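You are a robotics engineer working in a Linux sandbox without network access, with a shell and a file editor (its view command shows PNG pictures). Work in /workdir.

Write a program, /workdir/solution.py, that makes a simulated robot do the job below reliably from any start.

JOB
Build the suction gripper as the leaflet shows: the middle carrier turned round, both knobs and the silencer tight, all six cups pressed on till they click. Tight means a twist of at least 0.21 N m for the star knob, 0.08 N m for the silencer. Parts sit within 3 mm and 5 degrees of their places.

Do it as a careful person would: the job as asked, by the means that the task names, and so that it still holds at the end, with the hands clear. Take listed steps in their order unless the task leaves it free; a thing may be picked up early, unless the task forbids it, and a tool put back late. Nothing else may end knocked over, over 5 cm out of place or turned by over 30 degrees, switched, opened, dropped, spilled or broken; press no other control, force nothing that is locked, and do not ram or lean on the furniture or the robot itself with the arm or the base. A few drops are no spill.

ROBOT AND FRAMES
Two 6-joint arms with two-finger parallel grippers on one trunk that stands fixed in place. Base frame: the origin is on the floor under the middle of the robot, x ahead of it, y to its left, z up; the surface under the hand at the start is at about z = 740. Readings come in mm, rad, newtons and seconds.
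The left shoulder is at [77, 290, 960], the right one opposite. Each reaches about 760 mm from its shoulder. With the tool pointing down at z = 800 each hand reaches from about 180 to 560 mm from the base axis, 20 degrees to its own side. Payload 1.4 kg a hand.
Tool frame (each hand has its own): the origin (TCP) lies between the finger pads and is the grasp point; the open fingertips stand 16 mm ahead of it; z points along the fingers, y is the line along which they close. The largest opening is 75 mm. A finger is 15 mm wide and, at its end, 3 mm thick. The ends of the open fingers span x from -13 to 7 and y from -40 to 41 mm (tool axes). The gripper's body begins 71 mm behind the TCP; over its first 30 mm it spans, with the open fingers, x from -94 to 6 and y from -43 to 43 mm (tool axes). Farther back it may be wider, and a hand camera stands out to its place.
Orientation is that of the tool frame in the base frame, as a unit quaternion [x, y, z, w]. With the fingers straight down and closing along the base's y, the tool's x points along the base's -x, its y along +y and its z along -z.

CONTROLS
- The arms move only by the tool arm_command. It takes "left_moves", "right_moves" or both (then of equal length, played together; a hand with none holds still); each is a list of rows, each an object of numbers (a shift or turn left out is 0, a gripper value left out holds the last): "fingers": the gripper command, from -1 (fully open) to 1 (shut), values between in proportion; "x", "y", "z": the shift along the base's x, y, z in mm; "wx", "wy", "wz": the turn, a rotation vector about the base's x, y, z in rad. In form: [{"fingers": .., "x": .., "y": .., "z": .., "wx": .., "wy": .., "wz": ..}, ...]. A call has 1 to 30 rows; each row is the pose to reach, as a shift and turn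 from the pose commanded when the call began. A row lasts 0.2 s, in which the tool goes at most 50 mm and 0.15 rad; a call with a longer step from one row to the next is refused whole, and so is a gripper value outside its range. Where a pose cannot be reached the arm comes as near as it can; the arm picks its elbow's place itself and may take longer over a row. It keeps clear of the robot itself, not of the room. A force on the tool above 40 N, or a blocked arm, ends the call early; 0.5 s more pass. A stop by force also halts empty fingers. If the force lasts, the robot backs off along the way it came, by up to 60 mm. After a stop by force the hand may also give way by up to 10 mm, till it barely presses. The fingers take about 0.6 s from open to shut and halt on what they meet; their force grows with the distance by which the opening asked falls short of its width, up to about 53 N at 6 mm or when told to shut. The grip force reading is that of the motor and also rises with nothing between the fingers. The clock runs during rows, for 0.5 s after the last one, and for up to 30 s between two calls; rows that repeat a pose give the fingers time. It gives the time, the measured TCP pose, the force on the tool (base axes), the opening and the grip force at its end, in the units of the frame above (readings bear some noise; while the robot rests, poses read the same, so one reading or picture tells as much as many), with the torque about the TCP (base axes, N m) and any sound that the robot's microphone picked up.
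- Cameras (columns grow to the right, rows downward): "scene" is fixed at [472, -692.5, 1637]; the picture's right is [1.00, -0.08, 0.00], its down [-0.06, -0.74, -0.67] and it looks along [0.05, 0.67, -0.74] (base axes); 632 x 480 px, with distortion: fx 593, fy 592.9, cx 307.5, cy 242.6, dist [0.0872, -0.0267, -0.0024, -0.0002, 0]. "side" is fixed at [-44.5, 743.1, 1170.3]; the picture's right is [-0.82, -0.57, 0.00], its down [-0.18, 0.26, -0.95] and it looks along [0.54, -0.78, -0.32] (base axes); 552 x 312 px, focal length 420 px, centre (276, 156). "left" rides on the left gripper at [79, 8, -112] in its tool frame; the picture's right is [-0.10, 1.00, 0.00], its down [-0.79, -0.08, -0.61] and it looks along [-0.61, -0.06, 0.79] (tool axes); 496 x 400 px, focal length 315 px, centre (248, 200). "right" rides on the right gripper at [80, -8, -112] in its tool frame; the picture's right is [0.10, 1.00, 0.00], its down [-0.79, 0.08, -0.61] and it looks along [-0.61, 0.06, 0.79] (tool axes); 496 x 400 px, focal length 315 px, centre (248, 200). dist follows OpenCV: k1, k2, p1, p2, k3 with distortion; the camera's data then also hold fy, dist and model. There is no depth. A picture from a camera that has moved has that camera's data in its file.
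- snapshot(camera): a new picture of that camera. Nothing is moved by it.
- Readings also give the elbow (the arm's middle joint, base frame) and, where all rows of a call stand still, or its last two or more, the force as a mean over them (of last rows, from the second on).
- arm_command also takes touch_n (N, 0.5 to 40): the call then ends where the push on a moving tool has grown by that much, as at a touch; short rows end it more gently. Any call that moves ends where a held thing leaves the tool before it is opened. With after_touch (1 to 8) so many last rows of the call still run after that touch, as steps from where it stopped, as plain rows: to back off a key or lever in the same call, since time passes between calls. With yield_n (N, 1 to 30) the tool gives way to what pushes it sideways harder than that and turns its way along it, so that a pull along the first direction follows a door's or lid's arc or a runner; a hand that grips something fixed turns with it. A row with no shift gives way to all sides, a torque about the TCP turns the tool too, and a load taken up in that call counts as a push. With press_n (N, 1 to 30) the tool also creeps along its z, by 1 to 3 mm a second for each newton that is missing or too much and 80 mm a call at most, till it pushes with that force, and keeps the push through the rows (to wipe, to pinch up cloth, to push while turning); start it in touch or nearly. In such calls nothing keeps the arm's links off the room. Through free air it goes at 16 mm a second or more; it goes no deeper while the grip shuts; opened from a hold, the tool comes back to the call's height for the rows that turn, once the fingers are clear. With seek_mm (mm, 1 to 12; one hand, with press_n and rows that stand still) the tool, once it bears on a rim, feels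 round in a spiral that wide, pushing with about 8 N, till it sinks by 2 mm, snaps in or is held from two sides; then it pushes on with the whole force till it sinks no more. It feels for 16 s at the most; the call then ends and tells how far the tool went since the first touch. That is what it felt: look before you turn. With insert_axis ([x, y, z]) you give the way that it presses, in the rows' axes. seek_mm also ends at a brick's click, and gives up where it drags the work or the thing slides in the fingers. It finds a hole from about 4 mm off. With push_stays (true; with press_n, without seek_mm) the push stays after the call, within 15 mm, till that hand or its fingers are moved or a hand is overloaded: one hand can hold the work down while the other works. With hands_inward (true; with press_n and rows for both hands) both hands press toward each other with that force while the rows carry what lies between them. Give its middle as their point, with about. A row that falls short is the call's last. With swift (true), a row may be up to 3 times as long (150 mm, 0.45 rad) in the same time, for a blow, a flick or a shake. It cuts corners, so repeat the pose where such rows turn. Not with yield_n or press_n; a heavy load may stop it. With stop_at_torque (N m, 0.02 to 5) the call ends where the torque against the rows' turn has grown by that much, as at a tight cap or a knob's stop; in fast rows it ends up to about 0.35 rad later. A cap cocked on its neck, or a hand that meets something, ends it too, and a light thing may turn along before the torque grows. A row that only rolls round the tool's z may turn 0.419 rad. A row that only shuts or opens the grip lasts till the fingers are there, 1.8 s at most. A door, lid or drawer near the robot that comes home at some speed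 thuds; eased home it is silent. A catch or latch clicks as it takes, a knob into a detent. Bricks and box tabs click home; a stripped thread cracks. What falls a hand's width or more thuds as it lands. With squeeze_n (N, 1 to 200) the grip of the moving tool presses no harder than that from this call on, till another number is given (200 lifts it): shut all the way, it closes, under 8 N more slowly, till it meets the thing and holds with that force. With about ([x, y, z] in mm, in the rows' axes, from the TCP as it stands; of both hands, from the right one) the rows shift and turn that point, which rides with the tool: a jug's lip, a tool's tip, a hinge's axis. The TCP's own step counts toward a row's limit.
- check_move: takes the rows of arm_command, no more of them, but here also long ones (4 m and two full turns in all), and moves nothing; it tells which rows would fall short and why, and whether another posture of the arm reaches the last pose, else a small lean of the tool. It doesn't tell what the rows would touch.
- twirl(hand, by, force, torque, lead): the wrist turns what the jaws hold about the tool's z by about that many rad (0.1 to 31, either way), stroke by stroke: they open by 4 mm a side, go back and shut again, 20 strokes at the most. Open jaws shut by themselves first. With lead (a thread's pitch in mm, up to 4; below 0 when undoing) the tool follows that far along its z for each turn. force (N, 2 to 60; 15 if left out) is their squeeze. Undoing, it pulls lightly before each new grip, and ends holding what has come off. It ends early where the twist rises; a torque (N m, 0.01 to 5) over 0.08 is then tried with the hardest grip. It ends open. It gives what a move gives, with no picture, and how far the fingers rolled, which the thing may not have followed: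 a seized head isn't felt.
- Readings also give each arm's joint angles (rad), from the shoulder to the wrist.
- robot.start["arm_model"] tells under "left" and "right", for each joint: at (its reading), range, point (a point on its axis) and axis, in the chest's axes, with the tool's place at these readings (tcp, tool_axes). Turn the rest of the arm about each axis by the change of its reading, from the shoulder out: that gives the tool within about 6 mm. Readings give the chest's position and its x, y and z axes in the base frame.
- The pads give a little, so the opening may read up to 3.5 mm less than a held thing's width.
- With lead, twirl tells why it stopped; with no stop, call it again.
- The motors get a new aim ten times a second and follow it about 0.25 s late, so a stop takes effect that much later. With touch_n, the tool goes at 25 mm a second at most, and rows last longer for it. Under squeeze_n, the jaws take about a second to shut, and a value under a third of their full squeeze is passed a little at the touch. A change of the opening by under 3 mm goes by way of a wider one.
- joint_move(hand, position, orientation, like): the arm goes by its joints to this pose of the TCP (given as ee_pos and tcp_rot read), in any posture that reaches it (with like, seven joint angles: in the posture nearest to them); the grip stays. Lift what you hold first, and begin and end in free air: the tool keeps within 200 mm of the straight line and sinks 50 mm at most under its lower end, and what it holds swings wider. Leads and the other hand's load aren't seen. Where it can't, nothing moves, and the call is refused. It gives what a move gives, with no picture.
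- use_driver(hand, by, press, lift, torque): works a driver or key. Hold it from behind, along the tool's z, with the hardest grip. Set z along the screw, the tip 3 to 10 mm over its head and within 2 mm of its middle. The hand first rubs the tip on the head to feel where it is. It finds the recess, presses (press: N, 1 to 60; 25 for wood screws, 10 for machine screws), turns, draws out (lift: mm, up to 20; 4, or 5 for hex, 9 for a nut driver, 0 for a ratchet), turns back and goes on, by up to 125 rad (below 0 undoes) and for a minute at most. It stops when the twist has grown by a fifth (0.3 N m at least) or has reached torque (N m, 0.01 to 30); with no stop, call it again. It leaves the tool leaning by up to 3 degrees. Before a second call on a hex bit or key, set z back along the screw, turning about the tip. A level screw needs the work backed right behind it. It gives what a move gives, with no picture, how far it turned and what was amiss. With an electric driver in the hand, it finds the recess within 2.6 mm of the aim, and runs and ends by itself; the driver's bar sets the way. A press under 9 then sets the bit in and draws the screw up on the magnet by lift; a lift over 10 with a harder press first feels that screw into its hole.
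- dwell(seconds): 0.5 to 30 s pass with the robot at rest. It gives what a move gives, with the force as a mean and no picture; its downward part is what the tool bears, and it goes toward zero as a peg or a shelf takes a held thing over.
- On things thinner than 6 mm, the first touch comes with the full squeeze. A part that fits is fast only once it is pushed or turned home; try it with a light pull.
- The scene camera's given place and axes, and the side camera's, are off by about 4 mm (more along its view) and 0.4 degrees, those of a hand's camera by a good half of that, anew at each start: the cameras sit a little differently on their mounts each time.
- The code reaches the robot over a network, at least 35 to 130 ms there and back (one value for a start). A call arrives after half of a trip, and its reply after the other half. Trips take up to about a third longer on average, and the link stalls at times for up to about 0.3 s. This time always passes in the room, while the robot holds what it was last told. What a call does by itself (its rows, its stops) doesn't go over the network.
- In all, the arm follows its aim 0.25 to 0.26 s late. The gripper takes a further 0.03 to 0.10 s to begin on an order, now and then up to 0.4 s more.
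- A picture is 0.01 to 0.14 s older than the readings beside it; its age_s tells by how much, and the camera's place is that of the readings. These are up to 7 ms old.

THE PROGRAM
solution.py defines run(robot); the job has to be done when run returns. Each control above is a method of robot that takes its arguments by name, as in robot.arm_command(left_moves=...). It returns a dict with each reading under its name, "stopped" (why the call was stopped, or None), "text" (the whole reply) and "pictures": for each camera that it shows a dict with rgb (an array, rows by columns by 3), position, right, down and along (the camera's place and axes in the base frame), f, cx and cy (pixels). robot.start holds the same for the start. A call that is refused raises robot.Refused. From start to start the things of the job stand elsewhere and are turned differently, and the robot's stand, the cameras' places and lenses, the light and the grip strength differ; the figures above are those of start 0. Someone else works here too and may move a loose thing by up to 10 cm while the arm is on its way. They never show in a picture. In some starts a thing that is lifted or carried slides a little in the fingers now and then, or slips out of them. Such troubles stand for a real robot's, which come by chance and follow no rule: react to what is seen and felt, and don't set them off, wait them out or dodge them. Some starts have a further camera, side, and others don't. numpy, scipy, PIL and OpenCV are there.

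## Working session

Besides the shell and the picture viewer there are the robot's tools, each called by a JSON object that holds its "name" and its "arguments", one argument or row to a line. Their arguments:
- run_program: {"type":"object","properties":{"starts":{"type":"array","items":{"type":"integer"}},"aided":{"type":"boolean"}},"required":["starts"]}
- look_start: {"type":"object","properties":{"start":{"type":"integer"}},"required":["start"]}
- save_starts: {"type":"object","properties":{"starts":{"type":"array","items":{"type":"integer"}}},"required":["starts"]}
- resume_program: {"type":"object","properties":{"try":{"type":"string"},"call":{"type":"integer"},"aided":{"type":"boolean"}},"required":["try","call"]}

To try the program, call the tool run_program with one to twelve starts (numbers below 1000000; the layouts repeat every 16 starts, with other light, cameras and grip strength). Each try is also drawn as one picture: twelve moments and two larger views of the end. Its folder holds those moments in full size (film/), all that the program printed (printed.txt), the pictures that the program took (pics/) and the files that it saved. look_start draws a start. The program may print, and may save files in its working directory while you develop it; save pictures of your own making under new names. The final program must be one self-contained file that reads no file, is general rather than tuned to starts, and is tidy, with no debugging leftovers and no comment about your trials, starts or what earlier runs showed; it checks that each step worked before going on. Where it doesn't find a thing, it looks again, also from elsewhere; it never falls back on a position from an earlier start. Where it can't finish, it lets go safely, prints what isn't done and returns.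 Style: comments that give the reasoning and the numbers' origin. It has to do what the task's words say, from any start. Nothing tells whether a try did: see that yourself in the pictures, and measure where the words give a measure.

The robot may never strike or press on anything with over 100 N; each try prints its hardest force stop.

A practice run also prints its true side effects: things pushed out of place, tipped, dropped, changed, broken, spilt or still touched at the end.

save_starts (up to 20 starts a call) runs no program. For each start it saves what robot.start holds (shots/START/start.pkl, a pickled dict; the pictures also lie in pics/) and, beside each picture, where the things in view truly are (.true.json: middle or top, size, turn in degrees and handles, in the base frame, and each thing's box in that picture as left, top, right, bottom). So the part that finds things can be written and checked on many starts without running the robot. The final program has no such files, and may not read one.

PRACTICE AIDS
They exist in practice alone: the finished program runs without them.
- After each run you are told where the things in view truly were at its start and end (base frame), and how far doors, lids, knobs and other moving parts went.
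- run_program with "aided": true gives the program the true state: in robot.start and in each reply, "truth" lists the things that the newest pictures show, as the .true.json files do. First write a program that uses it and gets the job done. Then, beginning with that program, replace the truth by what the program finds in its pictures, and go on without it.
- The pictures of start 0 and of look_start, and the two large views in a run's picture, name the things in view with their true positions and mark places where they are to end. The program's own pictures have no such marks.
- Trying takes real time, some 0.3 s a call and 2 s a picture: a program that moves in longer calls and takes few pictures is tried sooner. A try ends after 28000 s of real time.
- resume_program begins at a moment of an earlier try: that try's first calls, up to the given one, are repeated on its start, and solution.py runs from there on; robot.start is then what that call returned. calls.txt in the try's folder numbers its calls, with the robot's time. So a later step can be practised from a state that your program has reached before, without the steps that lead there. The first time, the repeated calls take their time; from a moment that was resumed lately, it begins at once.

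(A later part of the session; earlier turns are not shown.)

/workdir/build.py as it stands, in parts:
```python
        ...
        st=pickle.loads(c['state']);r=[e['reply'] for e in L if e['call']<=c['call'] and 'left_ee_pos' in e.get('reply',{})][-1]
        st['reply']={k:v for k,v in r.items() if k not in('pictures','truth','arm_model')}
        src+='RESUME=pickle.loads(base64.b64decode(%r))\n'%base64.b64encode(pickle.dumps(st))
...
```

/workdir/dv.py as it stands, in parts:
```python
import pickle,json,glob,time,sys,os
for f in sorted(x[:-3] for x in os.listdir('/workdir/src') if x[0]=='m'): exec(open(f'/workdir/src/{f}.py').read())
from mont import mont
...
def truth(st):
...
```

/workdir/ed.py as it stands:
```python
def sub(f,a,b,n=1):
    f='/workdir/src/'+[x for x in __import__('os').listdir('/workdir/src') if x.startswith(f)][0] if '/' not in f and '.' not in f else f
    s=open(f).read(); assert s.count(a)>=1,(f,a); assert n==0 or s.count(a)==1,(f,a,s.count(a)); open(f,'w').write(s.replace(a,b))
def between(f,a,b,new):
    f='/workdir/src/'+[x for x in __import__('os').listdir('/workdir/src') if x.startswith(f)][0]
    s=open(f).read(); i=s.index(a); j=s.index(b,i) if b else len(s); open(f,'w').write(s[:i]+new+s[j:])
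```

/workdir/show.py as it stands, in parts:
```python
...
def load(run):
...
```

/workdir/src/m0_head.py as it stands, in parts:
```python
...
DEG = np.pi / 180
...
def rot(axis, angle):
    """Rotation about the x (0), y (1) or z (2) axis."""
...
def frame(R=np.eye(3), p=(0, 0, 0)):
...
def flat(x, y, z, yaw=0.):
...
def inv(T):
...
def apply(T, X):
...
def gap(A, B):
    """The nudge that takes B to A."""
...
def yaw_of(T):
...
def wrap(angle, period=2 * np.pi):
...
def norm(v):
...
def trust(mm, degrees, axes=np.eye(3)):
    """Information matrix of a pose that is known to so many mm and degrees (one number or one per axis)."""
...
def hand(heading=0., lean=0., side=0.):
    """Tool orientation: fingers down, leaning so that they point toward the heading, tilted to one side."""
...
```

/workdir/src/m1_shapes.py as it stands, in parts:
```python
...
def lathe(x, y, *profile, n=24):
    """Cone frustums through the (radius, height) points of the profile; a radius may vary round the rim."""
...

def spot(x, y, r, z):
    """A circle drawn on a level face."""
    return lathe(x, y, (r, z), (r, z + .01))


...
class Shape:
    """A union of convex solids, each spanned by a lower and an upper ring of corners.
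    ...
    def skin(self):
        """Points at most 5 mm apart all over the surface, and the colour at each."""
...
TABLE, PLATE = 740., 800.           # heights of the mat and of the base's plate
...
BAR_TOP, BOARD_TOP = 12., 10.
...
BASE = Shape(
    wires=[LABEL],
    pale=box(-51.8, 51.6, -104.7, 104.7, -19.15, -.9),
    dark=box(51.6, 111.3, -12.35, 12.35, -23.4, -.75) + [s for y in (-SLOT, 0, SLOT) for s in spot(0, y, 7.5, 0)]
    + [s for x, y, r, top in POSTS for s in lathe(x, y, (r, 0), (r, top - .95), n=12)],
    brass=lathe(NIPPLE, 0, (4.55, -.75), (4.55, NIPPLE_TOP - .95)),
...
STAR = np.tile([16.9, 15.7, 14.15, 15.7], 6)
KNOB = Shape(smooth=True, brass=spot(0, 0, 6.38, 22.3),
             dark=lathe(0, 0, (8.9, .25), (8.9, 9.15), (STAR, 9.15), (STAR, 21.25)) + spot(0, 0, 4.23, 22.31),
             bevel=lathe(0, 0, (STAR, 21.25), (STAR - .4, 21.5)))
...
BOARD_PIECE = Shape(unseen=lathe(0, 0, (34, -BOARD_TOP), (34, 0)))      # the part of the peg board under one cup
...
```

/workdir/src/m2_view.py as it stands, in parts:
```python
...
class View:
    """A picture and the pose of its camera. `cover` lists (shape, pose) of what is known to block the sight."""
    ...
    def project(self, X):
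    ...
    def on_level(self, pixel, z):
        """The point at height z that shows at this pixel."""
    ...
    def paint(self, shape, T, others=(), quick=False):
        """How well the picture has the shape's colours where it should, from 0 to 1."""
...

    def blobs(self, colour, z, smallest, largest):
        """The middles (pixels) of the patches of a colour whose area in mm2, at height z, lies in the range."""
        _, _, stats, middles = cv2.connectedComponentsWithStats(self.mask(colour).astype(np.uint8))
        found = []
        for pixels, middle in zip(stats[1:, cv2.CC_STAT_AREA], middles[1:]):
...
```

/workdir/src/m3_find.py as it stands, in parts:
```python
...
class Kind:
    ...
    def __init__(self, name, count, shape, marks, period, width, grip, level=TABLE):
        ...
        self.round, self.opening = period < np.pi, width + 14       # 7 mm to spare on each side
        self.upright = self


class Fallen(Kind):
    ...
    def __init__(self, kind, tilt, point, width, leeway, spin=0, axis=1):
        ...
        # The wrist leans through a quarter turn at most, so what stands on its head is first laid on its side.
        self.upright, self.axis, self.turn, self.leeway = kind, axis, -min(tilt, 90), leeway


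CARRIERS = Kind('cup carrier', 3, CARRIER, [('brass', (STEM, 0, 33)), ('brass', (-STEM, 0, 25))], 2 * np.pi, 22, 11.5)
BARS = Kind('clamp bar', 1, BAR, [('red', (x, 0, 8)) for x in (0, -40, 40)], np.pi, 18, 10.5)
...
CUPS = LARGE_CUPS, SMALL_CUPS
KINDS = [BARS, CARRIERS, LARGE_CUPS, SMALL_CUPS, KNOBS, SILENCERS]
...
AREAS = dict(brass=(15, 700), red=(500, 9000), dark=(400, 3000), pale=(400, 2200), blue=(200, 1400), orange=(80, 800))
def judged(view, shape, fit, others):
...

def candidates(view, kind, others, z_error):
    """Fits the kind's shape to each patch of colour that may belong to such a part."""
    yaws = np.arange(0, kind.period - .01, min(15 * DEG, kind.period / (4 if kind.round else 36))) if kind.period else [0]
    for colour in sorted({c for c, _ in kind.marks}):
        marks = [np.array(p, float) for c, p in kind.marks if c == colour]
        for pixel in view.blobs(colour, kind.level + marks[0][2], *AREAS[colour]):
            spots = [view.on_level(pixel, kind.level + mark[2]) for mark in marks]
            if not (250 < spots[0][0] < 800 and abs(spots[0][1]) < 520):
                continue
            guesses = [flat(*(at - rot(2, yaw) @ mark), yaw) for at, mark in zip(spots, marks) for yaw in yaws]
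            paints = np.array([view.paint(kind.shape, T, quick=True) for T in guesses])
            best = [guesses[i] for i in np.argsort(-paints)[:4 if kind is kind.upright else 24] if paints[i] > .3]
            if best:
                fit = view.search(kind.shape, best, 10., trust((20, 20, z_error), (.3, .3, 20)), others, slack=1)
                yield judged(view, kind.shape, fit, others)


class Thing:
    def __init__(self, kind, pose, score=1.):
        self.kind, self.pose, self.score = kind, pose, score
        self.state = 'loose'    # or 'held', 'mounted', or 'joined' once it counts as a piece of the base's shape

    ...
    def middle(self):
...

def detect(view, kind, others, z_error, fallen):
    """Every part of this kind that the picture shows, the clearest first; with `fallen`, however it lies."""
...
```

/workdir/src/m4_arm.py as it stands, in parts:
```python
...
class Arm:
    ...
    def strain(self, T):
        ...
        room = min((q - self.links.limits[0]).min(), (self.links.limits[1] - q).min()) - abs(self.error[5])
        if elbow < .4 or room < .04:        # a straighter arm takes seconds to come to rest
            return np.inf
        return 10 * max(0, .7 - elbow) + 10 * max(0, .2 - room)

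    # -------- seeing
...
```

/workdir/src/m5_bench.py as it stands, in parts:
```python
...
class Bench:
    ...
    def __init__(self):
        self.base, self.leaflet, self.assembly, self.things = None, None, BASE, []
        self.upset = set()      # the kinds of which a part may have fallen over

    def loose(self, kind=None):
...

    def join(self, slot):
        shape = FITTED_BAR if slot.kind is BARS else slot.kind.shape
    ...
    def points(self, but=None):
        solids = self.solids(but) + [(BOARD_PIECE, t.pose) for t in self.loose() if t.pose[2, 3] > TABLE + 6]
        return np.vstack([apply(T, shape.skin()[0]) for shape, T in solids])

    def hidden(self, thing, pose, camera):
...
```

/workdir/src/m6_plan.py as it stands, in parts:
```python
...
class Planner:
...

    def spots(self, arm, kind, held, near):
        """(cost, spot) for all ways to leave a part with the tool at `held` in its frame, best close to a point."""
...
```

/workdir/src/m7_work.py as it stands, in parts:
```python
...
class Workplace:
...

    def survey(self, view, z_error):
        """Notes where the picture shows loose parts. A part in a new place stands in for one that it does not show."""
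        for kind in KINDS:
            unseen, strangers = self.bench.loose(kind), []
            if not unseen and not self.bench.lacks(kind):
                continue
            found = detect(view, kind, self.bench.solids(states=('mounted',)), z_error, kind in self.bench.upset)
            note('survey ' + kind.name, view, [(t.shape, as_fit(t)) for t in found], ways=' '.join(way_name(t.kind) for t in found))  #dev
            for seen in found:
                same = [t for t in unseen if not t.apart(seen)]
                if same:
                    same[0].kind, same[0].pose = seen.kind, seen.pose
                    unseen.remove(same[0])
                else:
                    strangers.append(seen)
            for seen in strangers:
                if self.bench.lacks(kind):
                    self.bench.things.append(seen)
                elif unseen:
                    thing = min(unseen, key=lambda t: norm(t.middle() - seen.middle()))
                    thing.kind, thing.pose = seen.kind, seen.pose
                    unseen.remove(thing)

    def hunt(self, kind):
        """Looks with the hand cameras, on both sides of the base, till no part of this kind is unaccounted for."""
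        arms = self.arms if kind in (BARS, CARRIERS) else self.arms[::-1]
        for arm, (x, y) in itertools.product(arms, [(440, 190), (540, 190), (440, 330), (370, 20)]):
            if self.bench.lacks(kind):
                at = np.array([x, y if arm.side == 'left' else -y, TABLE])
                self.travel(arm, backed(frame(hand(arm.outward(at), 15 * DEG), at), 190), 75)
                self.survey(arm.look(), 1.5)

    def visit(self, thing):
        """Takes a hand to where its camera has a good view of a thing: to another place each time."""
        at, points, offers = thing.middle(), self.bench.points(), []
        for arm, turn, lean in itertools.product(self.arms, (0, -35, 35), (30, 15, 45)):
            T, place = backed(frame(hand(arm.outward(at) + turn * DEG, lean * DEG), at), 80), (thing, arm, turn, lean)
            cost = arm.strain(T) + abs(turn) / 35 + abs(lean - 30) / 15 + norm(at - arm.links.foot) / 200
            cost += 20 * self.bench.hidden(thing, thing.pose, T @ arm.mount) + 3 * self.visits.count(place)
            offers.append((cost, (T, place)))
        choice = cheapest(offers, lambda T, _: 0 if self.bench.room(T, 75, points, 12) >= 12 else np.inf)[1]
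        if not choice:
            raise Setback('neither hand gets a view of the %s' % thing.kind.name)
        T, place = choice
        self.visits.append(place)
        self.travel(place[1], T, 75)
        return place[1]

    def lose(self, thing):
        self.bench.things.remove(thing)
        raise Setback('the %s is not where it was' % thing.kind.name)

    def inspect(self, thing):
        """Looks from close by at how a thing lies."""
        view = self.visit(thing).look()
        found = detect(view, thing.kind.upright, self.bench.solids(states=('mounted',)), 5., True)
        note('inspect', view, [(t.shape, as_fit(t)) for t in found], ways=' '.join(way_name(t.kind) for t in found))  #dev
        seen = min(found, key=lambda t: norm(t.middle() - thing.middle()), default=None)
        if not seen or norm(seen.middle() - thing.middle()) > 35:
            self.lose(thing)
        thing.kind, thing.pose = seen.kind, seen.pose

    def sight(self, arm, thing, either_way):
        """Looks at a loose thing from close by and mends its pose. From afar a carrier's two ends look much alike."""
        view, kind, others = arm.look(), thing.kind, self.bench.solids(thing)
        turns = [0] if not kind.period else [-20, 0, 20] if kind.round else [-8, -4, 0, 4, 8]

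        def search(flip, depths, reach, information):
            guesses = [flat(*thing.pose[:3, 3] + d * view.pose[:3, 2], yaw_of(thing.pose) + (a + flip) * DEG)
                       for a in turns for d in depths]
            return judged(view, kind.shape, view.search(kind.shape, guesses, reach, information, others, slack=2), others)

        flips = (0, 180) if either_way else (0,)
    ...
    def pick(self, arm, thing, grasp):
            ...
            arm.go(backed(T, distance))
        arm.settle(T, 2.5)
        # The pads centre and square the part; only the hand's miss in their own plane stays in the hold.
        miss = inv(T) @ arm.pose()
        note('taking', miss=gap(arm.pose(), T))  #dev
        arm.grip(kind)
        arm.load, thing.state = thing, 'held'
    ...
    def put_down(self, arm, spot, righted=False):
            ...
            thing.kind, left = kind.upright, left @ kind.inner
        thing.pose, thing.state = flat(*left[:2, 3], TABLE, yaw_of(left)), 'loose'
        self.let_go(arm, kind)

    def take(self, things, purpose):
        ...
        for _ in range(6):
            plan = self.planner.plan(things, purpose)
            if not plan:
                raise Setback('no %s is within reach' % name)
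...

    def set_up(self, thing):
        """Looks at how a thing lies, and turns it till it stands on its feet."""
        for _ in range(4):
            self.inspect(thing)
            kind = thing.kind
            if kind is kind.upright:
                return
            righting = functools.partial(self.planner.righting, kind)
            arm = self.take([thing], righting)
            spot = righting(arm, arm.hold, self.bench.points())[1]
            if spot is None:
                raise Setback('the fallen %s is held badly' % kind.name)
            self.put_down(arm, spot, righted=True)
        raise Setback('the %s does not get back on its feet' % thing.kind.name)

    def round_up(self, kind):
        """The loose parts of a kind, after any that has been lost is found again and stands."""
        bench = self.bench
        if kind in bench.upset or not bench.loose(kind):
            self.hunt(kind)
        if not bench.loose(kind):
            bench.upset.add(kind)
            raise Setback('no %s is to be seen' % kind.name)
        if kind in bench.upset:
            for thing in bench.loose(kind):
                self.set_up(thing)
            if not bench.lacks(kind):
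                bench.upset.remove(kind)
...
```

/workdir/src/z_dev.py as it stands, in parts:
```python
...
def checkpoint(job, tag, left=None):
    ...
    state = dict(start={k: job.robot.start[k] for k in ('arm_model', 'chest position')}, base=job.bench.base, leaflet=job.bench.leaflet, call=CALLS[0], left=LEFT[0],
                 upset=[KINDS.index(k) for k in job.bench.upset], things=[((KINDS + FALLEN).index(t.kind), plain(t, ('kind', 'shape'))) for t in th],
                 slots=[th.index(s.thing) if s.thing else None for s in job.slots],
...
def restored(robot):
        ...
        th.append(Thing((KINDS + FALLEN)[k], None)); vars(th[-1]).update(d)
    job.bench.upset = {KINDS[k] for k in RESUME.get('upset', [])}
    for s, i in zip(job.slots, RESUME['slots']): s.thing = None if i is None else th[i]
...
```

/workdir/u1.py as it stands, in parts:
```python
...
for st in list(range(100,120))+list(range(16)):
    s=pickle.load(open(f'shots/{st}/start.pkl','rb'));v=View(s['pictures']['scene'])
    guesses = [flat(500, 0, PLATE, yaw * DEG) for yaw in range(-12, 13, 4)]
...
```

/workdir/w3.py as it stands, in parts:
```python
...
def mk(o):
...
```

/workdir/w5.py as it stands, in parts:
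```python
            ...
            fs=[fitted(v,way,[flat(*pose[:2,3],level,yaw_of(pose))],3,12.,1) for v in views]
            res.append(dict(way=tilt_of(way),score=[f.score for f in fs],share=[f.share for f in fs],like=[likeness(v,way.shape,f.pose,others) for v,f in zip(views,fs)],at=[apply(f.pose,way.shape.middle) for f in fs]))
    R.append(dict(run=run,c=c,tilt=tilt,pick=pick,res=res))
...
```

```bash
cd /workdir && export OMP_NUM_THREADS=1 && grep -c "joint 4" runs/01[568]*/lines.txt | grep -v ':0'; cp -r src src_old5 && cat > /tmp/e.py <<'E'
from ed import *
# ---- shapes
sub('m1','''def spot(x, y, r, z):
    """A circle drawn on a level face."""
    return lathe(x, y, (r, z), (r, z + .01))''','''def spot(x, y, r, z, facing=1):
    """A circle drawn on a level face that looks up (1) or down (-1)."""
    return [lathe(x, y, (r, z), (r, z + .01))[0][::facing]]''')
sub('m1','''KNOB = Shape(smooth=True, brass=spot(0, 0, 6.38, 22.3),
             dark=lathe(0, 0, (8.9, .25), (8.9, 9.15), (STAR, 9.15), (STAR, 21.25)) + spot(0, 0, 4.23, 22.31),''',
'''KNOB = Shape(smooth=True, brass=spot(0, 0, 6.38, 22.3) + spot(0, 0, 6.38, .01, -1),
             dark=lathe(0, 0, (8.9, .25), (8.9, 9.15), (STAR, 9.15), (STAR, 21.25))
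             + spot(0, 0, 4.23, 22.31) + spot(0, 0, 4.23, 0, -1),''')
# ---- view
sub('m2','''    def blobs(self, colour, z, smallest, largest):
        """The middles (pixels) of the patches of a colour whose area in mm2, at height z, lies in the range."""
        _, _, stats, middles = cv2.connectedComponentsWithStats(self.mask(colour).astype(np.uint8))
''','''    def blobs(self, colour, others, z, smallest, largest):
        """The middles (pixels) of the patches of a colour, beside what is known, whose area in mm2 at height z is in range."""
        mask = self.mask(colour).astype(np.uint8)
        for shape, T in others:
            for solid in shape.solids:
                cv2.fillConvexPoly(mask, cv2.convexHull(np.round(self.project(apply(T, np.vstack(solid)))).astype(np.int32)), 0)
        _, _, stats, middles = cv2.connectedComponentsWithStats(mask)
''')
# ---- find
sub('m3','''        self.upright = self

''','''        self.upright, self.ways = self, [self]      # ways: standing, and each way of lying

    def yaws(self):
        return np.arange(0, self.period - .01, 10 * DEG) if self.period else [0]

''')
sub('m3','''-min(tilt, 90), leeway
''','''-min(tilt, 90), leeway
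        kind.ways.append(self)
''')
between('m3','def candidates','class Thing','''def candidates(view, kind, others, z_error):
    """Fits the kind's shape to each patch of colour that may belong to such a part."""
    for colour in sorted({c for c, _ in kind.marks}):
        marks = [np.array(p, float) for c, p in kind.marks if c == colour]
        for pixel in view.blobs(colour, others, kind.level + marks[0][2], *AREAS[colour]):
            spots = [view.on_level(pixel, kind.level + mark[2]) for mark in marks]
            if not (210 < spots[0][0] < 780 and abs(spots[0][1]) < 500):        # the mat
                continue
            guesses = [flat(*(at - rot(2, yaw) @ mark), yaw) for at, mark in zip(spots, marks) for yaw in kind.yaws()]
            paints = np.array([view.paint(kind.shape, T, quick=True) for T in guesses])
            best = [guesses[i] for i in np.argsort(-paints)[:24] if paints[i] > .3]
            if best:
                slack = 1 if norm(spots[0] - view.pose[:3, 3]) > 400 else 2
                fit = view.search(kind.shape, best, 12., trust((20, 20, z_error), (.3, .3, 20)), others, slack)
                yield judged(view, kind.shape, fit, others)


''')
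sub('m3','''        self.state = 'loose'    #''','''        self.doubtful = False   # whether it takes a close look to tell how it lies
        self.state = 'loose'    #''')
between('m3','def detect','','''def detect(view, ways, others, z_error):
    """Every part that the picture shows in one of these ways, the clearest first."""
    found = [Thing(way, fit.pose, fit.score) for way in ways for fit in candidates(view, way, others, z_error)]
    kept = []
    for thing in sorted(found, key=lambda t: -t.score):
        if thing.score > .4 and all(thing.apart(other) for other in kept):
            kept.append(thing)
    return kept
''')
# ---- arm
sub('m4','''        if elbow < .4 or room < .04:        # a straighter arm takes seconds to come to rest
            return np.inf
        return 10 * max(0, .7 - elbow) + 10 * max(0, .2 - room)
''','''        # A straighter arm takes seconds to come to rest; one that is folded more brings its camera against itself.
        if not .4 < elbow < 2.45 or room < .04 or T[0, 3] < 450 and self.meets_stand(q):
            return np.inf
        return 10 * max(0, .7 - elbow) + 10 * max(0, .2 - room)

    def meets_stand(self, q):
        """Whether camera, wrist or fingers come nearer to the edge of the robot's stand than its controller allows."""
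        X = apply(self.links.fk(q), [[90, 0, -120], self.links.wrist, [0, 0, -40]])
        return (norm(np.maximum(X[:, ::2] - (155, 880), 0)) < (35, 55, 80)).any()
''')
# ---- bench
sub('m5','''        self.upset = set()      # the kinds of which a part may have fallen over
''','''        self.pegs = []          # where cups have been seen standing: that much of the peg board is known
        self.upset = set()      # the kinds of which a part may have fallen over
        self.phantoms = []      # what looked like a fallen part from afar, but not from close by
''')
sub('m5','''        solids = self.solids(but) + [(BOARD_PIECE, t.pose) for t in self.loose() if t.pose[2, 3] > TABLE + 6]
        return np.vstack([apply(T, shape.skin()[0]) for shape, T in solids])
''','''        solids = self.solids(but) + [(BOARD_PIECE, flat(*peg, TABLE + BOARD_TOP)) for peg in self.pegs]
        return np.vstack([apply(T, shape.skin()[0]) for shape, T in solids])

    def level(self, point):
        """The height of what lies under a point: the mat, or the peg board, which reaches 24 mm beyond its pegs."""
        on_board = self.pegs and cv2.pointPolygonTest(cv2.convexHull(np.float32(self.pegs)), point[:2].tolist(), True) > -24
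        return TABLE + BOARD_TOP * bool(on_board)
''')
# ---- plan
sub('m6','''    def spots(self, arm, kind, held, near):''','''    def clearing(self, things):
        """A plan that takes the nearest neighbour of things that no hand gets at to a free spot; or None."""
        def distance(other):
            return min(other.shape.distance(apply(inv(other.pose) @ t.pose, t.shape.skin()[0]), 50) for t in things)

        for other in sorted(self.bench.loose(), key=distance):
            plan = other not in things and distance(other) < 50 and self.plan([other], lambda *_: (0, None))
            spot = plan and self.refuge(plan[0], other.kind, plan[2].holding, self.bench.points())[1]
            if plan and spot is not None:
                return plan[:3] + (spot,)

    def spots(self, arm, kind, held, near):''')
# ---- work
between('m7','    def survey','    def hunt','''    def survey(self, view, z_error):
        """Notes where the picture shows loose parts. A part in a new place stands in for one that it does not show."""
        bench = self.bench
        for kind in KINDS:
            unseen, strangers = bench.loose(kind), []
            if not unseen and not bench.lacks(kind):
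                continue
            found = detect(view, [kind], bench.solids(states=('mounted',)), z_error)
            note('survey ' + kind.name, view, [(t.shape, as_fit(t)) for t in found])  #dev
            for seen in found:
                same = next((t for t in unseen if not t.apart(seen)), None)
                if not same:
                    strangers.append(seen)
                    continue
                unseen.remove(same)
                if same.kind is kind and abs(same.pose[2, 3] - kind.level) < 6:     # not so for a cup that is left on the mat
                    same.pose = seen.pose
            if kind in bench.upset and bench.lacks(kind):
                found = detect(view, kind.ways, bench.solids(), z_error) + strangers
                note('search ' + kind.name, view, [(t.shape, as_fit(t)) for t in found], ways=' '.join(way_name(t.kind) for t in found))  #dev
                strangers = [t for t in found if all(t.apart(other) for other in bench.loose() + bench.phantoms)][:1]
            for seen in strangers:
                if unseen and not bench.lacks(kind):
                    stale = min(unseen, key=lambda t: norm(t.middle() - seen.middle()))
                    unseen.remove(stale)
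                    bench.things.remove(stale)
                if bench.lacks(kind):
                    seen.doubtful = kind in bench.upset
                    bench.things.append(seen)
                    if kind in CUPS and not seen.doubtful:
                        bench.pegs.append(seen.pose[:2, 3])

''')
between('m7','    def visit','    def sight(','''    def visit(self, thing):
        """Takes a hand to where its camera has a good view of a thing: from another side than before."""
        at, points, offers = thing.middle(), self.bench.points(), []
        for arm, turn, lean, distance in itertools.product(self.arms, (0, -35, 35, -70, 70), (30, 10, 45), (80, 130, 180)):
            T = backed(frame(hand(arm.outward(at) + turn * DEG, lean * DEG), at), distance)
            camera = T @ arm.mount
            cost = arm.strain(T) + abs(turn) / 70 + abs(lean - 30) / 20 + distance / 30 + norm(at - arm.links.foot) / 200
            cost += arm.parked + sum(4 * np.exp(-(norm(camera[:3, 3] - eye) / 120) ** 2) for eye in self.visits)
            offers.append((cost + 20 * self.bench.hidden(thing, thing.pose, camera), (arm, T)))
        choice = cheapest(offers, lambda _, T: 0 if self.bench.room(T, 75, points, 12) >= 12 else np.inf)[1]
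        if not choice:
            raise Setback('neither hand gets a view of the %s' % thing.kind.name)
        arm, T = choice
        self.visits = self.visits[-5:] + [(T @ arm.mount)[:3, 3]]
        self.travel(arm, T, 75)
        return arm

    def lose(self, thing):
        self.bench.things.remove(thing)
        raise Setback('the %s is not where it was' % thing.kind.name)

    def inspect(self, thing):
        """Finds out how a thing lies. From one side a lying cup can look like a standing one, so it looks from three."""
        views, others = [self.visit(thing).look() for _ in range(3)], self.bench.solids(thing)

        def fitted(view, way, at, yaws, reach, turn):
            guesses = [flat(*(at - rot(2, yaw) @ way.shape.middle)[:2], self.bench.level(at), yaw) for yaw in yaws]
            fit = view.search(way.shape, guesses, reach, trust((15, 15, 3), (.5, .5, turn)), others, slack=2, keep=6)
            return judged(view, way.shape, fit, others)

        offers = []
        for way, view in itertools.product(thing.kind.upright.ways, views):
            guess = Thing(way, fitted(view, way, thing.middle(), way.yaws(), 25., 15).pose)
            fits = [fitted(other, way, guess.middle(), [yaw_of(guess.pose)], 15., 3) for other in views]
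            offers.append((np.mean([fit.score for fit in fits]), way, fits))
        score, way, fits = max(offers, key=lambda offer: offer[0])
        for view, fit in zip(views, fits):  #dev
            note('inspect', view, [(way.shape, fit)], at=apply(fit.pose, way.shape.middle), all=' '.join('%s:%.2f' % (way_name(w), max(o[0] for o in offers if o[1] is w)) for w in way.upright.ways))  #dev
        if score < .3:
            self.bench.phantoms = self.bench.phantoms[-3:] + [thing]
            self.lose(thing)
        thing.kind, thing.pose, thing.doubtful = way, max(fits, key=lambda fit: fit.score).pose, False

''')
sub('m7','''        arm.settle(T, 2.5)
''','''        arm.settle(T, 2.5)
        if norm(gap(arm.pose(), T)[:3]) > 8:
            arm.go(backed(T, HOVER), free=False)
            return False
''')
sub('m7',"plan = self.planner.plan(things, purpose)\n","plan = self.planner.plan(things, purpose) or self.planner.clearing(things)\n")
between('m7','    def set_up','','''    def set_up(self, thing):
        """Looks at how a thing lies, and turns it till it stands on its feet."""
        for _ in range(6):
            if thing.doubtful:
                self.inspect(thing)
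            kind = thing.kind
            if kind is kind.upright:
                return
            righting = functools.partial(self.planner.righting, kind)
            arm = self.take([thing], righting)
            spot = righting(arm, arm.hold, self.bench.points())[1]
            if spot is None:
                raise Setback('the fallen %s is held badly' % kind.name)
            self.put_down(arm, spot, righted=True)
        raise Setback('the %s does not get back on its feet' % thing.kind.name)

    def round_up(self, kind):
        """The loose parts of a kind, after any that has been lost is found again and stands."""
        bench = self.bench
        self.hunt(kind)
        if bench.lacks(kind) and kind not in bench.upset or not bench.loose(kind):
            bench.upset.add(kind)
            raise Setback('a %s is missing' % kind.name)
        for thing in bench.loose(kind):
            self.set_up(thing)
        return bench.loose(kind)
''')
sub('m7','''        thing.pose, thing.state = flat(*left[:2, 3], TABLE, yaw_of(left)), 'loose'
''','''        thing.pose, thing.state = flat(*left[:2, 3], TABLE, yaw_of(left)), 'loose'
        thing.doubtful = kind is not kind.upright
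''')
sub('z_dev',"upset=[KINDS.index(k) for k in job.bench.upset],","pegs=job.bench.pegs, upset=[KINDS.index(k) for k in job.bench.upset],")
sub('z_dev',"    job.bench.upset = {","    job.bench.pegs = RESUME.get('pegs', [t.pose[:2, 3] for t in th if t.kind in CUPS and t.state == 'loose' and t.pose[2, 3] > 746])\n    job.bench.upset = {")
E
python3 /tmp/e.py 2>&1 || PYTHONPATH=. python3 /tmp/e.py
```

```text
runs/015_start0/lines.txt:1
runs/016_start8/lines.txt:1
runs/018_start102/lines.txt:2
runs/018_start11/lines.txt:1
runs/018_start112/lines.txt:2
runs/018_start21/lines.txt:1
```

```bash
cd /workdir && export OMP_NUM_THREADS=1 && diff -rq src src_old5; python3 build.py dev; ls shots | tr '\n' ' '; cat > w9.py <<'E'
"""initial scene survey on the saved starts: old against new"""
import sys,os,pickle,time
src=sys.argv[1]
exec(open('dv.py').read().replace('/workdir/src','/workdir/'+src))
tot=miss=false=0;t0=time.time();errs=[]
for st in sys.argv[2:]:
    s=pickle.load(open(f'shots/{st}/start.pkl','rb'));v=View(s['pictures']['scene']);T=truth(st);msg=[]
    base=v.search(BASE,[flat(500,0,PLATE,y*DEG) for y in range(-12,13,4)],130.,trust((80,80,.01),(.01,.01,10))).pose
    j=json.load(open(glob.glob(f'shots/{st}/pics/*scene*true.json')[0]));T=j if isinstance(j,list) else j['things']
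    for kind in KINDS:
        f=detect(v,[kind],[(BASE,base)],.01) if src=='src' else detect(v,kind,[(BASE,base)],.01,False)
        tr=[t for t in T if t['name']==kind.name];used=[]
        for t in tr:
            m=min(f,key=lambda x:norm(x.middle()-t['centre']),default=None);tot+=1
            if m and norm(m.middle()-t['centre'])<25:
                used.append(m)
                if kind is CARRIERS and abs(wrap(yaw_of(m.pose)-t['yaw']*DEG))>.3: msg.append('flip')
            else: miss+=1;msg.append('miss %s %s'%(kind.name,t['centre'][:2]))
        for m in f:
            if m not in used: false+=1;msg.append('false %s %s %.2f'%(kind.name,m.middle(),m.score))
    if msg: print(st,'; '.join(msg),flush=True)
print(src,tot,'miss',miss,'false',false,'%.0f s'%(time.time()-t0))
E
(ulimit -v 1900000; timeout 500 python3 w9.py src $(seq 100 119) > w3a.txt 2>&1 & timeout 500 python3 w9.py src_old5 $(seq 100 119) > w3b.txt 2>&1; wait); cut -c1-200 w3a.txt w3b.txt
```

```text
Files src/m1_shapes.py and src_old5/m1_shapes.py differ
Files src/m2_view.py and src_old5/m2_view.py differ
Files src/m3_find.py and src_old5/m3_find.py differ
Files src/m4_arm.py and src_old5/m4_arm.py differ
Files src/m5_bench.py and src_old5/m5_bench.py differ
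Files src/m6_plan.py and src_old5/m6_plan.py differ
Files src/m7_work.py and src_old5/m7_work.py differ
Files src/z_dev.py and src_old5/z_dev.py differ
0 1 10 100 101 102 103 104 105 106 107 108 109 11 110 111 112 113 114 115 116 117 118 119 12 13 14 15 2 3 4 5 6 7 8 9 100 flip; flip; flip; miss small suction cup [384.0, -220.0]; miss small suction cup [411.0, -256.0]; miss silencer [617.0, -196.0]
102 miss small suction cup [402.0, -134.0]
103 flip; miss small suction cup [346.0, -89.0]; miss small suction cup [367.0, -129.0]; miss small suction cup [387.0, -169.0]
105 flip
106 miss large suction cup [420.0, -159.0]; miss star knob [526.0, -132.0]
107 miss small suction cup [361.0, -83.0]; miss small suction cup [355.0, -128.0]
109 miss cup carrier [468.0, 225.0]; miss cup carrier [440.0, 285.0]
110 miss small suction cup [377.0, -115.0]
111 miss small suction cup [401.0, -106.0]; miss small suction cup [377.0, -144.0]; miss silencer [482.0, -320.0]
112 miss small suction cup [391.0, -264.0]
113 miss cup carrier [465.0, 194.0]
114 miss small suction cup [336.0, -120.0]
115 miss small suction cup [381.0, -238.0]; miss silencer [470.0, -334.0]
116 miss clamp bar [573.0, 310.0]; miss cup carrier [442.0, 168.0]; miss cup carrier [392.0, 249.0]; miss cup carrier [457.0, 374.0]
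117 miss small suction cup [474.0, -94.0]; miss silencer [471.0, -297.0]
118 miss silencer [553.0, -311.0]
119 flip; miss small suction cup [346.0, -89.0]; miss silencer [615.0, -323.0]
src 260 miss 31 false 0 183 s
100 flip; flip; flip; miss small suction cup [384.0, -220.0]; miss small suction cup [411.0, -256.0]; miss silencer [617.0, -196.0]
102 miss small suction cup [402.0, -134.0]
103 flip; miss small suction cup [346.0, -89.0]; miss small suction cup [367.0, -129.0]; miss small suction cup [387.0, -169.0]
105 flip
106 miss large suction cup [420.0, -159.0]; miss star knob [526.0, -132.0]
107 miss small suction cup [361.0, -83.0]; miss small suction cup [355.0, -128.0]
109 miss cup carrier [468.0, 225.0]; miss cup carrier [440.0, 285.0]
110 miss small suction cup [377.0, -115.0]
111 miss small suction cup [401.0, -106.0]; miss small suction cup [377.0, -144.0]; miss silencer [482.0, -320.0]
112 miss small suction cup [391.0, -264.0]
113 miss cup carrier [465.0, 194.0]
114 miss small suction cup [336.0, -120.0]
115 miss small suction cup [381.0, -238.0]; miss silencer [470.0, -334.0]
116 miss clamp bar [573.0, 310.0]; miss cup carrier [442.0, 168.0]; miss cup carrier [392.0, 249.0]; miss cup carrier [457.0, 374.0]
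117 miss small suction cup [474.0, -94.0]; miss silencer [471.0, -297.0]
118 miss silencer [553.0, -311.0]
119 flip; miss small suction cup [346.0, -89.0]; miss silencer [615.0, -323.0]
src_old5 260 miss 31 false 0 172 s
```

```bash
cd /workdir && export OMP_NUM_THREADS=1 && sed -i "s/res.append(dict(way=tilt_of(way)/res.append(dict(way=tilt_of(way)+(way is FALLEN[1])/" w5.py && (ulimit -v 1900000; timeout 550 python3 w5.py carrier > w3a.txt 2>&1 &  timeout 400 python3 w5.py knob > w3b.txt 2>&1; wait); cut -d'|' -f1,2 w3a.txt w3b.txt
```

```text
102 [429. 187. 766.] tilt 0 [1, 42, 45] | 0:0.76 91:0.23 90:0.13 
102 [415. 273. 766.] tilt 0 [1, 7, 6] | 0:0.75 91:0.24 90:0.20 
102 [514. 383. 766.] tilt 0 [2, 41, 38] | 0:0.71 91:0.13 90:0.12 
102 [385. 259. 751.] tilt 90 [39, 46, 40] | 91:0.69 90:0.59 0:0.08 
104 [384. 337. 766.] tilt 0 [48, 52, 55] | 0:0.75 91:0.25 90:0.23 
104 [499. 185. 766.] tilt 0 [49, 57, 85] | 0:0.69 90:0.18 91:0.13 
104 [472. 221. 766.] tilt 0 [49, 57, 56] | 0:0.72 90:0.12 91:0.09 
104 [482. 254. 751.] tilt 90 [89, 90] | 90:0.63 91:0.44 0:0.06 
104 [524. 392. 766.] tilt 0 [91] | 0:0.80 91:0.20 90:0.19 
107 [474. 307. 751.] tilt 90 [94, 162, 97] | 90:0.72 91:0.47 0:0.15 
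107 [394. 352. 766.] tilt 0 [94, 165, 161] | 0:0.78 91:0.21 90:0.20 
107 [441. 198. 766.] tilt 0 [95, 164, 162] | 0:0.76 91:0.26 90:0.21 
11 [440. 196. 766.] tilt 0 [167, 180, 221] | 0:0.74 91:0.26 90:0.24 
11 [465. 270. 751.] tilt 90 [167, 169, 170] | 90:0.74 91:0.49 0:0.11 
11 [394. 352. 766.] tilt 0 [168, 225] | 0:0.80 91:0.25 90:0.24 
11 [517. 432. 766.] tilt 0 [171, 226, 222] | 0:0.80 91:0.23 90:0.22 
11 [428. 206. 766.] tilt 0 [227] | 0:0.76 90:0.08 91:0.07 
112 [420. 243. 751.] tilt 90 [235, 237] | 91:0.69 90:0.44 0:0.15 
112 [408. 332. 766.] tilt 0 [235, 237] | 0:0.78 91:0.17 90:0.16 
112 [486. 157. 766.] tilt 0 [236, 281] | 0:0.81 91:0.20 90:0.20 
112 [424. 215. 766.] tilt 0 [238, 282, 283] | 0:0.81 91:0.12 90:0.11 
112 [402. 326. 751.] tilt 90 [283] | 91:0.78 90:0.53 0:0.21 
112 [381. 359. 766.] tilt 0 [284] | 0:0.80 90:0.20 91:0.18 
21 [480. 202. 766.] tilt 0 [286, 296, 289] | 0:0.72 90:0.19 91:0.17 
21 [482. 289. 766.] tilt 0 [286, 346, 341] | 0:0.73 90:0.17 91:0.14 
21 [462. 362. 766.] tilt 0 [286, 342, 300] | 0:0.71 91:0.14 90:0.11 
21 [480. 203. 766.] tilt 0 [345, 352, 346] | 0:0.75 91:0.12 90:0.11 
102 [ 532. -179.  751.] tilt 0 [11, 24, 22] | 0:0.65 180:0.37 58:0.17 90:0.13 
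102 [701. -81. 751.] tilt 180 [12] | 180:0.61 0:0.23 90:0.06 58:0.02 
102 [ 348. -240.  755.] tilt 90 [13, 16] | 90:0.43 58:0.18 0:0.17 180:0.15 
102 [294. -76. 754.] tilt 55 [20, 23] | 58:0.49 180:0.16 90:0.15 0:0.12 
104 [ 529. -176.  751.] tilt 0 [62, 63] | 0:0.63 180:0.28 58:0.27 90:0.26 
104 [ 455. -241.  755.] tilt 90 [64] | 90:0.36 180:0.21 0:0.18 58:0.12 
104 [ 501. -253.  751.] tilt 0 [65] | 0:0.56 180:0.28 58:0.19 90:0.16 
104 [ 558. -214.  751.] tilt 0 [67] | 0:0.57 180:0.22 58:0.16 90:0.11 
107 [549. -99. 754.] tilt 55 [109] | 58:0.40 90:0.13 180:0.10 0:0.08 
107 [ 590. -207.  751.] tilt 0 [109] | 0:0.69 180:0.35 58:0.21 90:0.10 
107 [ 486. -171.  751.] tilt 0 [111] | 0:0.70 180:0.25 58:0.23 90:0.16 
11 [ 561. -131.  751.] tilt 0 [185] | 0:0.60 180:0.35 90:0.18 58:0.17 
11 [ 691. -302.  751.] tilt 0 [186] | 0:0.76 180:0.26 58:0.18 90:0.11 
112 [ 574. -104.  751.] tilt 0 [242, 243, 248] | 0:0.67 180:0.34 90:0.19 58:0.19 
112 [ 561. -158.  751.] tilt 180 [243] | 180:0.65 0:0.29 90:0.25 58:0.20 
112 [382. -73. 755.] tilt 90 [244] | 90:0.41 58:0.30 180:0.29 0:0.15 
112 [362. -86. 751.] tilt 0 [245] | 0:0.57 180:0.35 58:0.24 90:0.18 
112 [332. -48. 755.] tilt 90 [246] | 90:0.44 58:0.30 180:0.28 0:0.11 
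112 [330. -33. 751.] tilt 0 [249] | 0:0.64 58:0.27 180:0.24 90:0.17 
21 [ 588. -100.  755.] tilt 90 [305, 306] | 90:0.41 180:0.23 58:0.22 0:0.16 
21 [ 610. -157.  751.] tilt 0 [305, 306] | 0:0.61 180:0.31 58:0.16 90:0.15 
21 [357. -89. 751.] tilt 0 [307] | 0:0.72 180:0.27 90:0.20 58:0.20 
```

```bash
cd /workdir && export OMP_NUM_THREADS=1 && cat > w10.py <<'E'
"""search for the one fallen thing in the recovery surveys, all others known"""
import sys;A=sys.argv[1:];sys.argv=['','x']
from w3 import *
D=pickle.load(open('w2.pkl','rb'));N={k.name:k for k in KINDS};Ls={}
for i,o in list(enumerate(D))[int(A[0])::2]:
    if o['tag']=='inspect' or A[1] not in o['kind'] or not [t for t in o['truth'] if t['tilt']]: continue
    if o['run'] not in Ls: Ls={o['run']:{e['call']:e['reply'].get('truth',[]) for e in pickle.load(open(f"runs/{o['run']}/log.pkl",'rb')) if e['tag']=='call'}}
    tr=Ls[o['run']][o['call']];v=mk(o);kind=N[o['kind']];rng=np.random.default_rng(i)
    known=[Thing(N[t['name']],flat(*(t['centre'][:2]+rng.normal(size=2)*2),t['foot_top_z'][0],t['yaw']*DEG)) for t in tr if t['name'] in N and not(t['tilt'] and t['name']==kind.name)]
    t0=time.time();f=detect(v,kind.ways,[(BASE,TRUE_BASE)]+[(t.shape,t.pose) for t in known],.01 if o['cam']=='scene' else 1.5)
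    f=[t for t in f if all(t.apart(x) for x in known)];t=[t for t in o['truth'] if t['tilt']][0]
    print(i,o['kind'][:9],o['cam'][0],t['centre'],t['tilt'],v.project(np.array(t['centre'])).round(),'|',' '.join('%d:%.2f@%.0f'%(tilt_of(x.kind),x.score,norm(x.middle()-t['centre'])) for x in f[:4]),'%.0fs'%(time.time()-t0),flush=True)
E
sed -i 's/thing.score > .4 and/thing.score > .25 and/' src/m3_find.py; (ulimit -v 1900000; timeout 550 python3 w10.py 0 '' > w3a.txt 2>&1 &  timeout 550 python3 w10.py 1 '' > w3b.txt 2>&1; wait); sed -i 's/thing.score > .25 and/thing.score > .4 and/' src/m3_find.py; sort -k2,2 -k1,1n w3a.txt w3b.txt
```

```text
59 clamp bar s [610.0, 252.0, 746.0] 180 [191. 335.] | 0:0.84@8 1s
36 cup carri s [385.0, 259.0, 751.0] 90 [376. 123.] | 90:0.54@4 0:0.27@398 90:0.26@461 9s
86 cup carri s [482.0, 254.0, 751.0] 90 [258. 353.] | 90:0.69@7 8s
93 cup carri s [474.0, 307.0, 751.0] 90 [473. 323.] | 90:0.64@3 4s
166 cup carri s [465.0, 270.0, 751.0] 90 [370. 160.] | 90:0.69@4 6s
234 cup carri s [420.0, 243.0, 751.0] 90 [188. 367.] | 90:0.51@10 90:0.28@482 13s
280 cup carri s [402.0, 326.0, 751.0] 90 [156. 403.] | 90:0.63@10 90:0.30@493 10s
72 large suc s [432.0, -282.0, 754.0] 90 [351.  97.] | 90:0.57@8 2s
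114 large suc s [474.0, -112.0, 752.0] 180 [237. 316.] | 180:0.74@2 2s
190 large suc s [390.0, -103.0, 764.0] 90 [206. 269.] |  2s
191 large suc r [390.0, -103.0, 764.0] 90 [360.  67.] | 90:0.88@8 2s
192 large suc r [390.0, -103.0, 764.0] 90 [463. -84.] |  0s
193 large suc r [390.0, -103.0, 764.0] 90 [552.  24.] |  0s
194 large suc r [390.0, -103.0, 764.0] 90 [150.  26.] | 90:0.67@10 2s
254 large suc s [493.0, -197.0, 752.0] 180 [341. 209.] | 63:0.67@15 4s
311 large suc s [485.0, -120.0, 764.0] 90 [196. 273.] | 63:0.53@11 2s
69 silencer s [617.0, -274.0, 751.0] 91 [261.  81.] | 90:0.73@9 2s
187 silencer s [668.0, -342.0, 751.0] 91 [220. 484.] |  0s
250 silencer s [690.0, -206.0, 751.0] 91 [288. 144.] | 90:0.29@15 2s
251 silencer r [690.0, -206.0, 751.0] 91 [182. 213.] | 90:0.55@16 1s
308 silencer s [505.0, -305.0, 751.0] 91 [103. 304.] | 90:0.81@4 1s
77 small suc s [348.0, -136.0, 759.0] 70 [376. 172.] | 72:0.53@14 3s
120 small suc s [315.0, -98.0, 749.0] 180 [251. 234.] | 180:0.38@2 2s
121 small suc r [315.0, -98.0, 749.0] 180 [429. -30.] |  2s
122 small suc r [315.0, -98.0, 749.0] 180 [ 613. -324.] |  1s
123 small suc r [315.0, -98.0, 749.0] 180 [ 645. -114.] |  0s
124 small suc r [315.0, -98.0, 749.0] 180 [220. -59.] |  2s
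125 small suc l [315.0, -98.0, 749.0] 180 [-113.   69.] |  1s
126 small suc l [315.0, -98.0, 749.0] 180 [-369. -128.] |  2s
127 small suc l [315.0, -98.0, 749.0] 180 [-498. -113.] |  2s
128 small suc l [315.0, -98.0, 749.0] 180 [134. 124.] | 180:0.92@2 4s
206 small suc s [380.0, -146.0, 759.0] 70 [186. 282.] | 72:0.29@9 2s
207 small suc r [380.0, -146.0, 759.0] 70 [321.  38.] | 72:0.60@9 3s
269 small suc s [379.0, -187.0, 760.0] 92 [373. 250.] |  6s
270 small suc r [379.0, -187.0, 760.0] 92 [278.   7.] |  0s
271 small suc r [379.0, -187.0, 760.0] 92 [ 346. -187.] |  0s
272 small suc r [379.0, -187.0, 760.0] 92 [448.  -4.] |  1s
273 small suc r [379.0, -187.0, 760.0] 92 [ 35. -93.] |  0s
274 small suc l [379.0, -187.0, 760.0] 92 [-101.  153.] |  0s
275 small suc l [379.0, -187.0, 760.0] 92 [-269.   57.] |  0s
276 small suc l [379.0, -187.0, 760.0] 92 [-484.   20.] |  0s
277 small suc l [379.0, -187.0, 760.0] 92 [147. 200.] |  0s
329 small suc s [250.0, -191.0, 749.0] 72 [142. 167.] | 0:0.31@624 4s
330 small suc r [250.0, -191.0, 749.0] 72 [ 406. -289.] |  2s
331 small suc r [250.0, -191.0, 749.0] 72 [  718. -1332.] |  0s
332 small suc r [250.0, -191.0, 749.0] 72 [ 599. -384.] |  2s
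333 small suc r [250.0, -191.0, 749.0] 72 [ 175. -466.] |  0s
334 small suc l [250.0, -191.0, 749.0] 72 [-301.   29.] |  0s
335 small suc l [250.0, -191.0, 749.0] 72 [-693. -216.] |  0s
336 small suc l [250.0, -191.0, 749.0] 72 [-1067.  -313.] |  0s
337 small suc l [250.0, -191.0, 749.0] 72 [ 37. 143.] | 72:0.54@6 2s
10 star knob s [701.0, -81.0, 751.0] 180 [303. 377.] | 180:0.65@7 90:0.35@219 20s
14 star knob s [348.0, -240.0, 755.0] 90 [117. 244.] | 58:0.30@8 90:0.27@424 20s
21 star knob s [294.0, -76.0, 754.0] 55 [187. 172.] | 90:0.43@4 90:0.32@302 26s
61 star knob s [639.0, 0.0, 751.0] 180 [214. 203.] | 180:0.66@8 13s
66 star knob s [639.0, 0.0, 751.0] 180 [214. 203.] | 180:0.65@8 10s
68 star knob s [639.0, 0.0, 751.0] 180 [214. 203.] | 180:0.65@8 17s
108 star knob s [549.0, -99.0, 754.0] 55 [242. 358.] | 90:0.45@177 58:0.44@2 90:0.35@69 90:0.27@130 20s
241 star knob s [561.0, -158.0, 751.0] 180 [307. 197.] | 180:0.61@15 90:0.29@223 17s
303 star knob s [588.0, -100.0, 755.0] 90 [216. 324.] | 90:0.29@4 90:0.29@168 90:0.28@305 90:0.26@256 18s
304 star knob r [588.0, -100.0, 755.0] 90 [268. 202.] | 90:0.40@11 58:0.31@213 6s
```

```bash
cd /workdir && export OMP_NUM_THREADS=1 && cat > /tmp/e.py <<'E'
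from ed import *
sub('m3','''def detect(view, ways, others, z_error):''','''def detect(view, ways, others, z_error, least=.4):''')
sub('m3','thing.score > .4 and','thing.score > least and')
sub('m5','''        self.upset = set()      # the kinds of which a part may have fallen over
        self.phantoms = []      # what looked like a fallen part from afar, but not from close by
''','''        self.upset = set()      # the kinds of which a part has been lost, and so may have fallen over
''')
sub('m5','''    def join(self, slot):''','''    def forget(self, thing):
        self.things.remove(thing)
        self.upset.add(thing.kind.upright)

    def join(self, slot):''')
between('m7','''            if kind in bench.upset and bench.lacks(kind):''','''            for seen in strangers:''','')
between('m7','    def hunt','    def visit','''    def patrol(self, kind):
        """Hand camera pictures of the mat on both sides of the base, first on the side where such parts are laid out."""
        arms = self.arms if kind in (BARS, CARRIERS) else self.arms[::-1]
        for arm, (x, y) in itertools.product(arms, [(440, 190), (540, 190), (440, 330), (330, 170), (370, 20)]):
            at = np.array([x, y if arm.side == 'left' else -y, TABLE])
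            T = backed(frame(hand(arm.outward(at), 15 * DEG), at), 190)
            if self.bench.lacks(kind) and arm.strain(T) < np.inf:
                self.travel(arm, T, 75)
                yield arm.look(), 1.5

    def hunt(self, kind):
        """Looks with the hand cameras for the parts of a kind that the scene camera has not shown."""
        for view, z_error in self.patrol(kind):
            self.survey(view, z_error)

    def recover(self, kind):
        """Looks for the lost parts of a kind, however they lie. What only faintly looks like one gets a close look too."""
        bench, phantoms = self.bench, []
        for view, z_error in itertools.chain([(self.scene(), .01)], self.patrol(kind)):
            found = detect(view, kind.ways, bench.solids(), z_error, least=.27)
            note('search ' + kind.name, view, [(t.shape, as_fit(t)) for t in found], ways=' '.join(way_name(t.kind) for t in found))  #dev
            for thing in [t for t in found if all(t.apart(other) for other in bench.loose() + phantoms)][:2]:
                if bench.lacks(kind):
                    (bench.things if self.inspect(thing) else phantoms).append(thing)

''')
sub('m7','''        self.bench.things.remove(thing)
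        raise Setback('the %s is not where''','''        self.bench.forget(thing)
        raise Setback('the %s is not where''')
sub('m7','''"""Finds out how a thing lies. From one side a lying cup can look like a standing one, so it looks from three."""''',
'''"""Tells whether a thing is there, and notes how it lies. From one side a lying cup can look like a standing one."""''')
sub('m7','''        if score < .3:
            self.bench.phantoms = self.bench.phantoms[-3:] + [thing]
            self.lose(thing)
        thing.kind, thing.pose, thing.doubtful = way, max(fits, key=lambda fit: fit.score).pose, False
''','''        if score > .3:
            thing.kind, thing.pose, thing.doubtful = way, max(fits, key=lambda fit: fit.score).pose, False
        return score > .3
''')
sub('m7','''            if thing.doubtful:
                self.inspect(thing)
''','''            if thing.doubtful and not self.inspect(thing):
                self.lose(thing)
''')
sub('m7','''        self.hunt(kind)
        if bench.lacks(kind) and kind not in bench.upset or not bench.loose(kind):
            bench.upset.add(kind)
            raise Setback('a %s is missing' % kind.name)
''','''        if bench.lacks(kind):
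            self.recover(kind)
        if not bench.loose(kind):
            raise Setback('no %s is to be seen' % kind.name)
''')
sub('m8','''                    self.bench.things.remove(thing)
                    self.bench.upset.add(thing.kind.upright)
''','''                    self.bench.forget(thing)
''')
E
PYTHONPATH=. python3 /tmp/e.py && sed -n '/def survey/,/def visit/p' src/m7_work.py; cat p3.py
```

```text
    def survey(self, view, z_error):
        """Notes where the picture shows loose parts. A part in a new place stands in for one that it does not show."""
        bench = self.bench
        for kind in KINDS:
            unseen, strangers = bench.loose(kind), []
            if not unseen and not bench.lacks(kind):
                continue
            found = detect(view, [kind], bench.solids(states=('mounted',)), z_error)
            note('survey ' + kind.name, view, [(t.shape, as_fit(t)) for t in found])  #dev
            for seen in found:
                same = next((t for t in unseen if not t.apart(seen)), None)
                if not same:
                    strangers.append(seen)
                    continue
                unseen.remove(same)
                if same.kind is kind and abs(same.pose[2, 3] - kind.level) < 6:     # not so for a cup that is left on the mat
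                    same.pose = seen.pose
            for seen in strangers:
                if unseen and not bench.lacks(kind):
                    stale = min(unseen, key=lambda t: norm(t.middle() - seen.middle()))
                    unseen.remove(stale)
                    bench.things.remove(stale)
                if bench.lacks(kind):
                    seen.doubtful = kind in bench.upset
                    bench.things.append(seen)
                    if kind in CUPS and not seen.doubtful:
                        bench.pegs.append(seen.pose[:2, 3])

    def patrol(self, kind):
        """Hand camera pictures of the mat on both sides of the base, first on the side where such parts are laid out."""
        arms = self.arms if kind in (BARS, CARRIERS) else self.arms[::-1]
        for arm, (x, y) in itertools.product(arms, [(440, 190), (540, 190), (440, 330), (330, 170), (370, 20)]):
            at = np.array([x, y if arm.side == 'left' else -y, TABLE])
            T = backed(frame(hand(arm.outward(at), 15 * DEG), at), 190)
            if self.bench.lacks(kind) and arm.strain(T) < np.inf:
                self.travel(arm, T, 75)
                yield arm.look(), 1.5

    def hunt(self, kind):
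        """Looks with the hand cameras for the parts of a kind that the scene camera has not shown."""
        for view, z_error in self.patrol(kind):
            self.survey(view, z_error)

    def recover(self, kind):
        """Looks for the lost parts of a kind, however they lie. What only faintly looks like one gets a close look too."""
        bench, phantoms = self.bench, []
        for view, z_error in itertools.chain([(self.scene(), .01)], self.patrol(kind)):
            found = detect(view, kind.ways, bench.solids(), z_error, least=.27)
            note('search ' + kind.name, view, [(t.shape, as_fit(t)) for t in found], ways=' '.join(way_name(t.kind) for t in found))  #dev
            for thing in [t for t in found if all(t.apart(other) for other in bench.loose() + phantoms)][:2]:
                if bench.lacks(kind):
                    (bench.things if self.inspect(thing) else phantoms).append(thing)

    def visit(self, thing):
import dv
from p2 import *
dv.note=lambda *a,**k:None
for st in map(int,sys.argv[1:]):
    arms,b=layout(st);P=Planner(b,arms);print('layout',st)
    for slot in leaflet_slots():
        out=[];t0=time.time()
        for leg in range(3):
            p=P.plan(slot,b.loose(slot.kind))
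            if not p: out.append('NONE');break
            a,t,g,spot=p
            out.append('%s h%d l%d s%d a%d'%(a.side[0],wrap(g.heading+yaw_of(t.pose))/DEG,round(g.lean/DEG),round(np.arcsin(g.closing[2,1])/DEG),g.along))
            hid=[b.hidden(t,t.pose,backed(t.pose@g.closing,d)@a.mount) for d in(HOVER,CLOSE)]
            if max(hid)>.2: out.append('HID %.1f %.1f'%tuple(hid))
            if spot is None:
                c,goal=P.ending(a,slot,inv(g.holding),b.points(t));T=b.base@goal@g.holding
                out.append('end %.1f h%d'%(c,heading_of(T)/DEG))
                t.pose=b.base@goal;t.state='mounted';slot.thing=t
                if slot.twist:
                    a2,g2,lo,hi=P.screwing(slot);out.append('first %d screw %s l%d %d'%(P.sweep(a,T,t.pose[:3,3],slot.kind,P.around(slot))[0]/DEG,a2.side,g2.lean/DEG,(hi-lo)/DEG))
                if not slot.kind.round: b.join(slot)
                break
            t.pose=spot;out.append('-> %d %d %d'%(*spot[:2,3],yaw_of(spot)/DEG))
        print('  ',slot.name,'|',' '.join(out),'| %.0fs'%(time.time()-t0))
```

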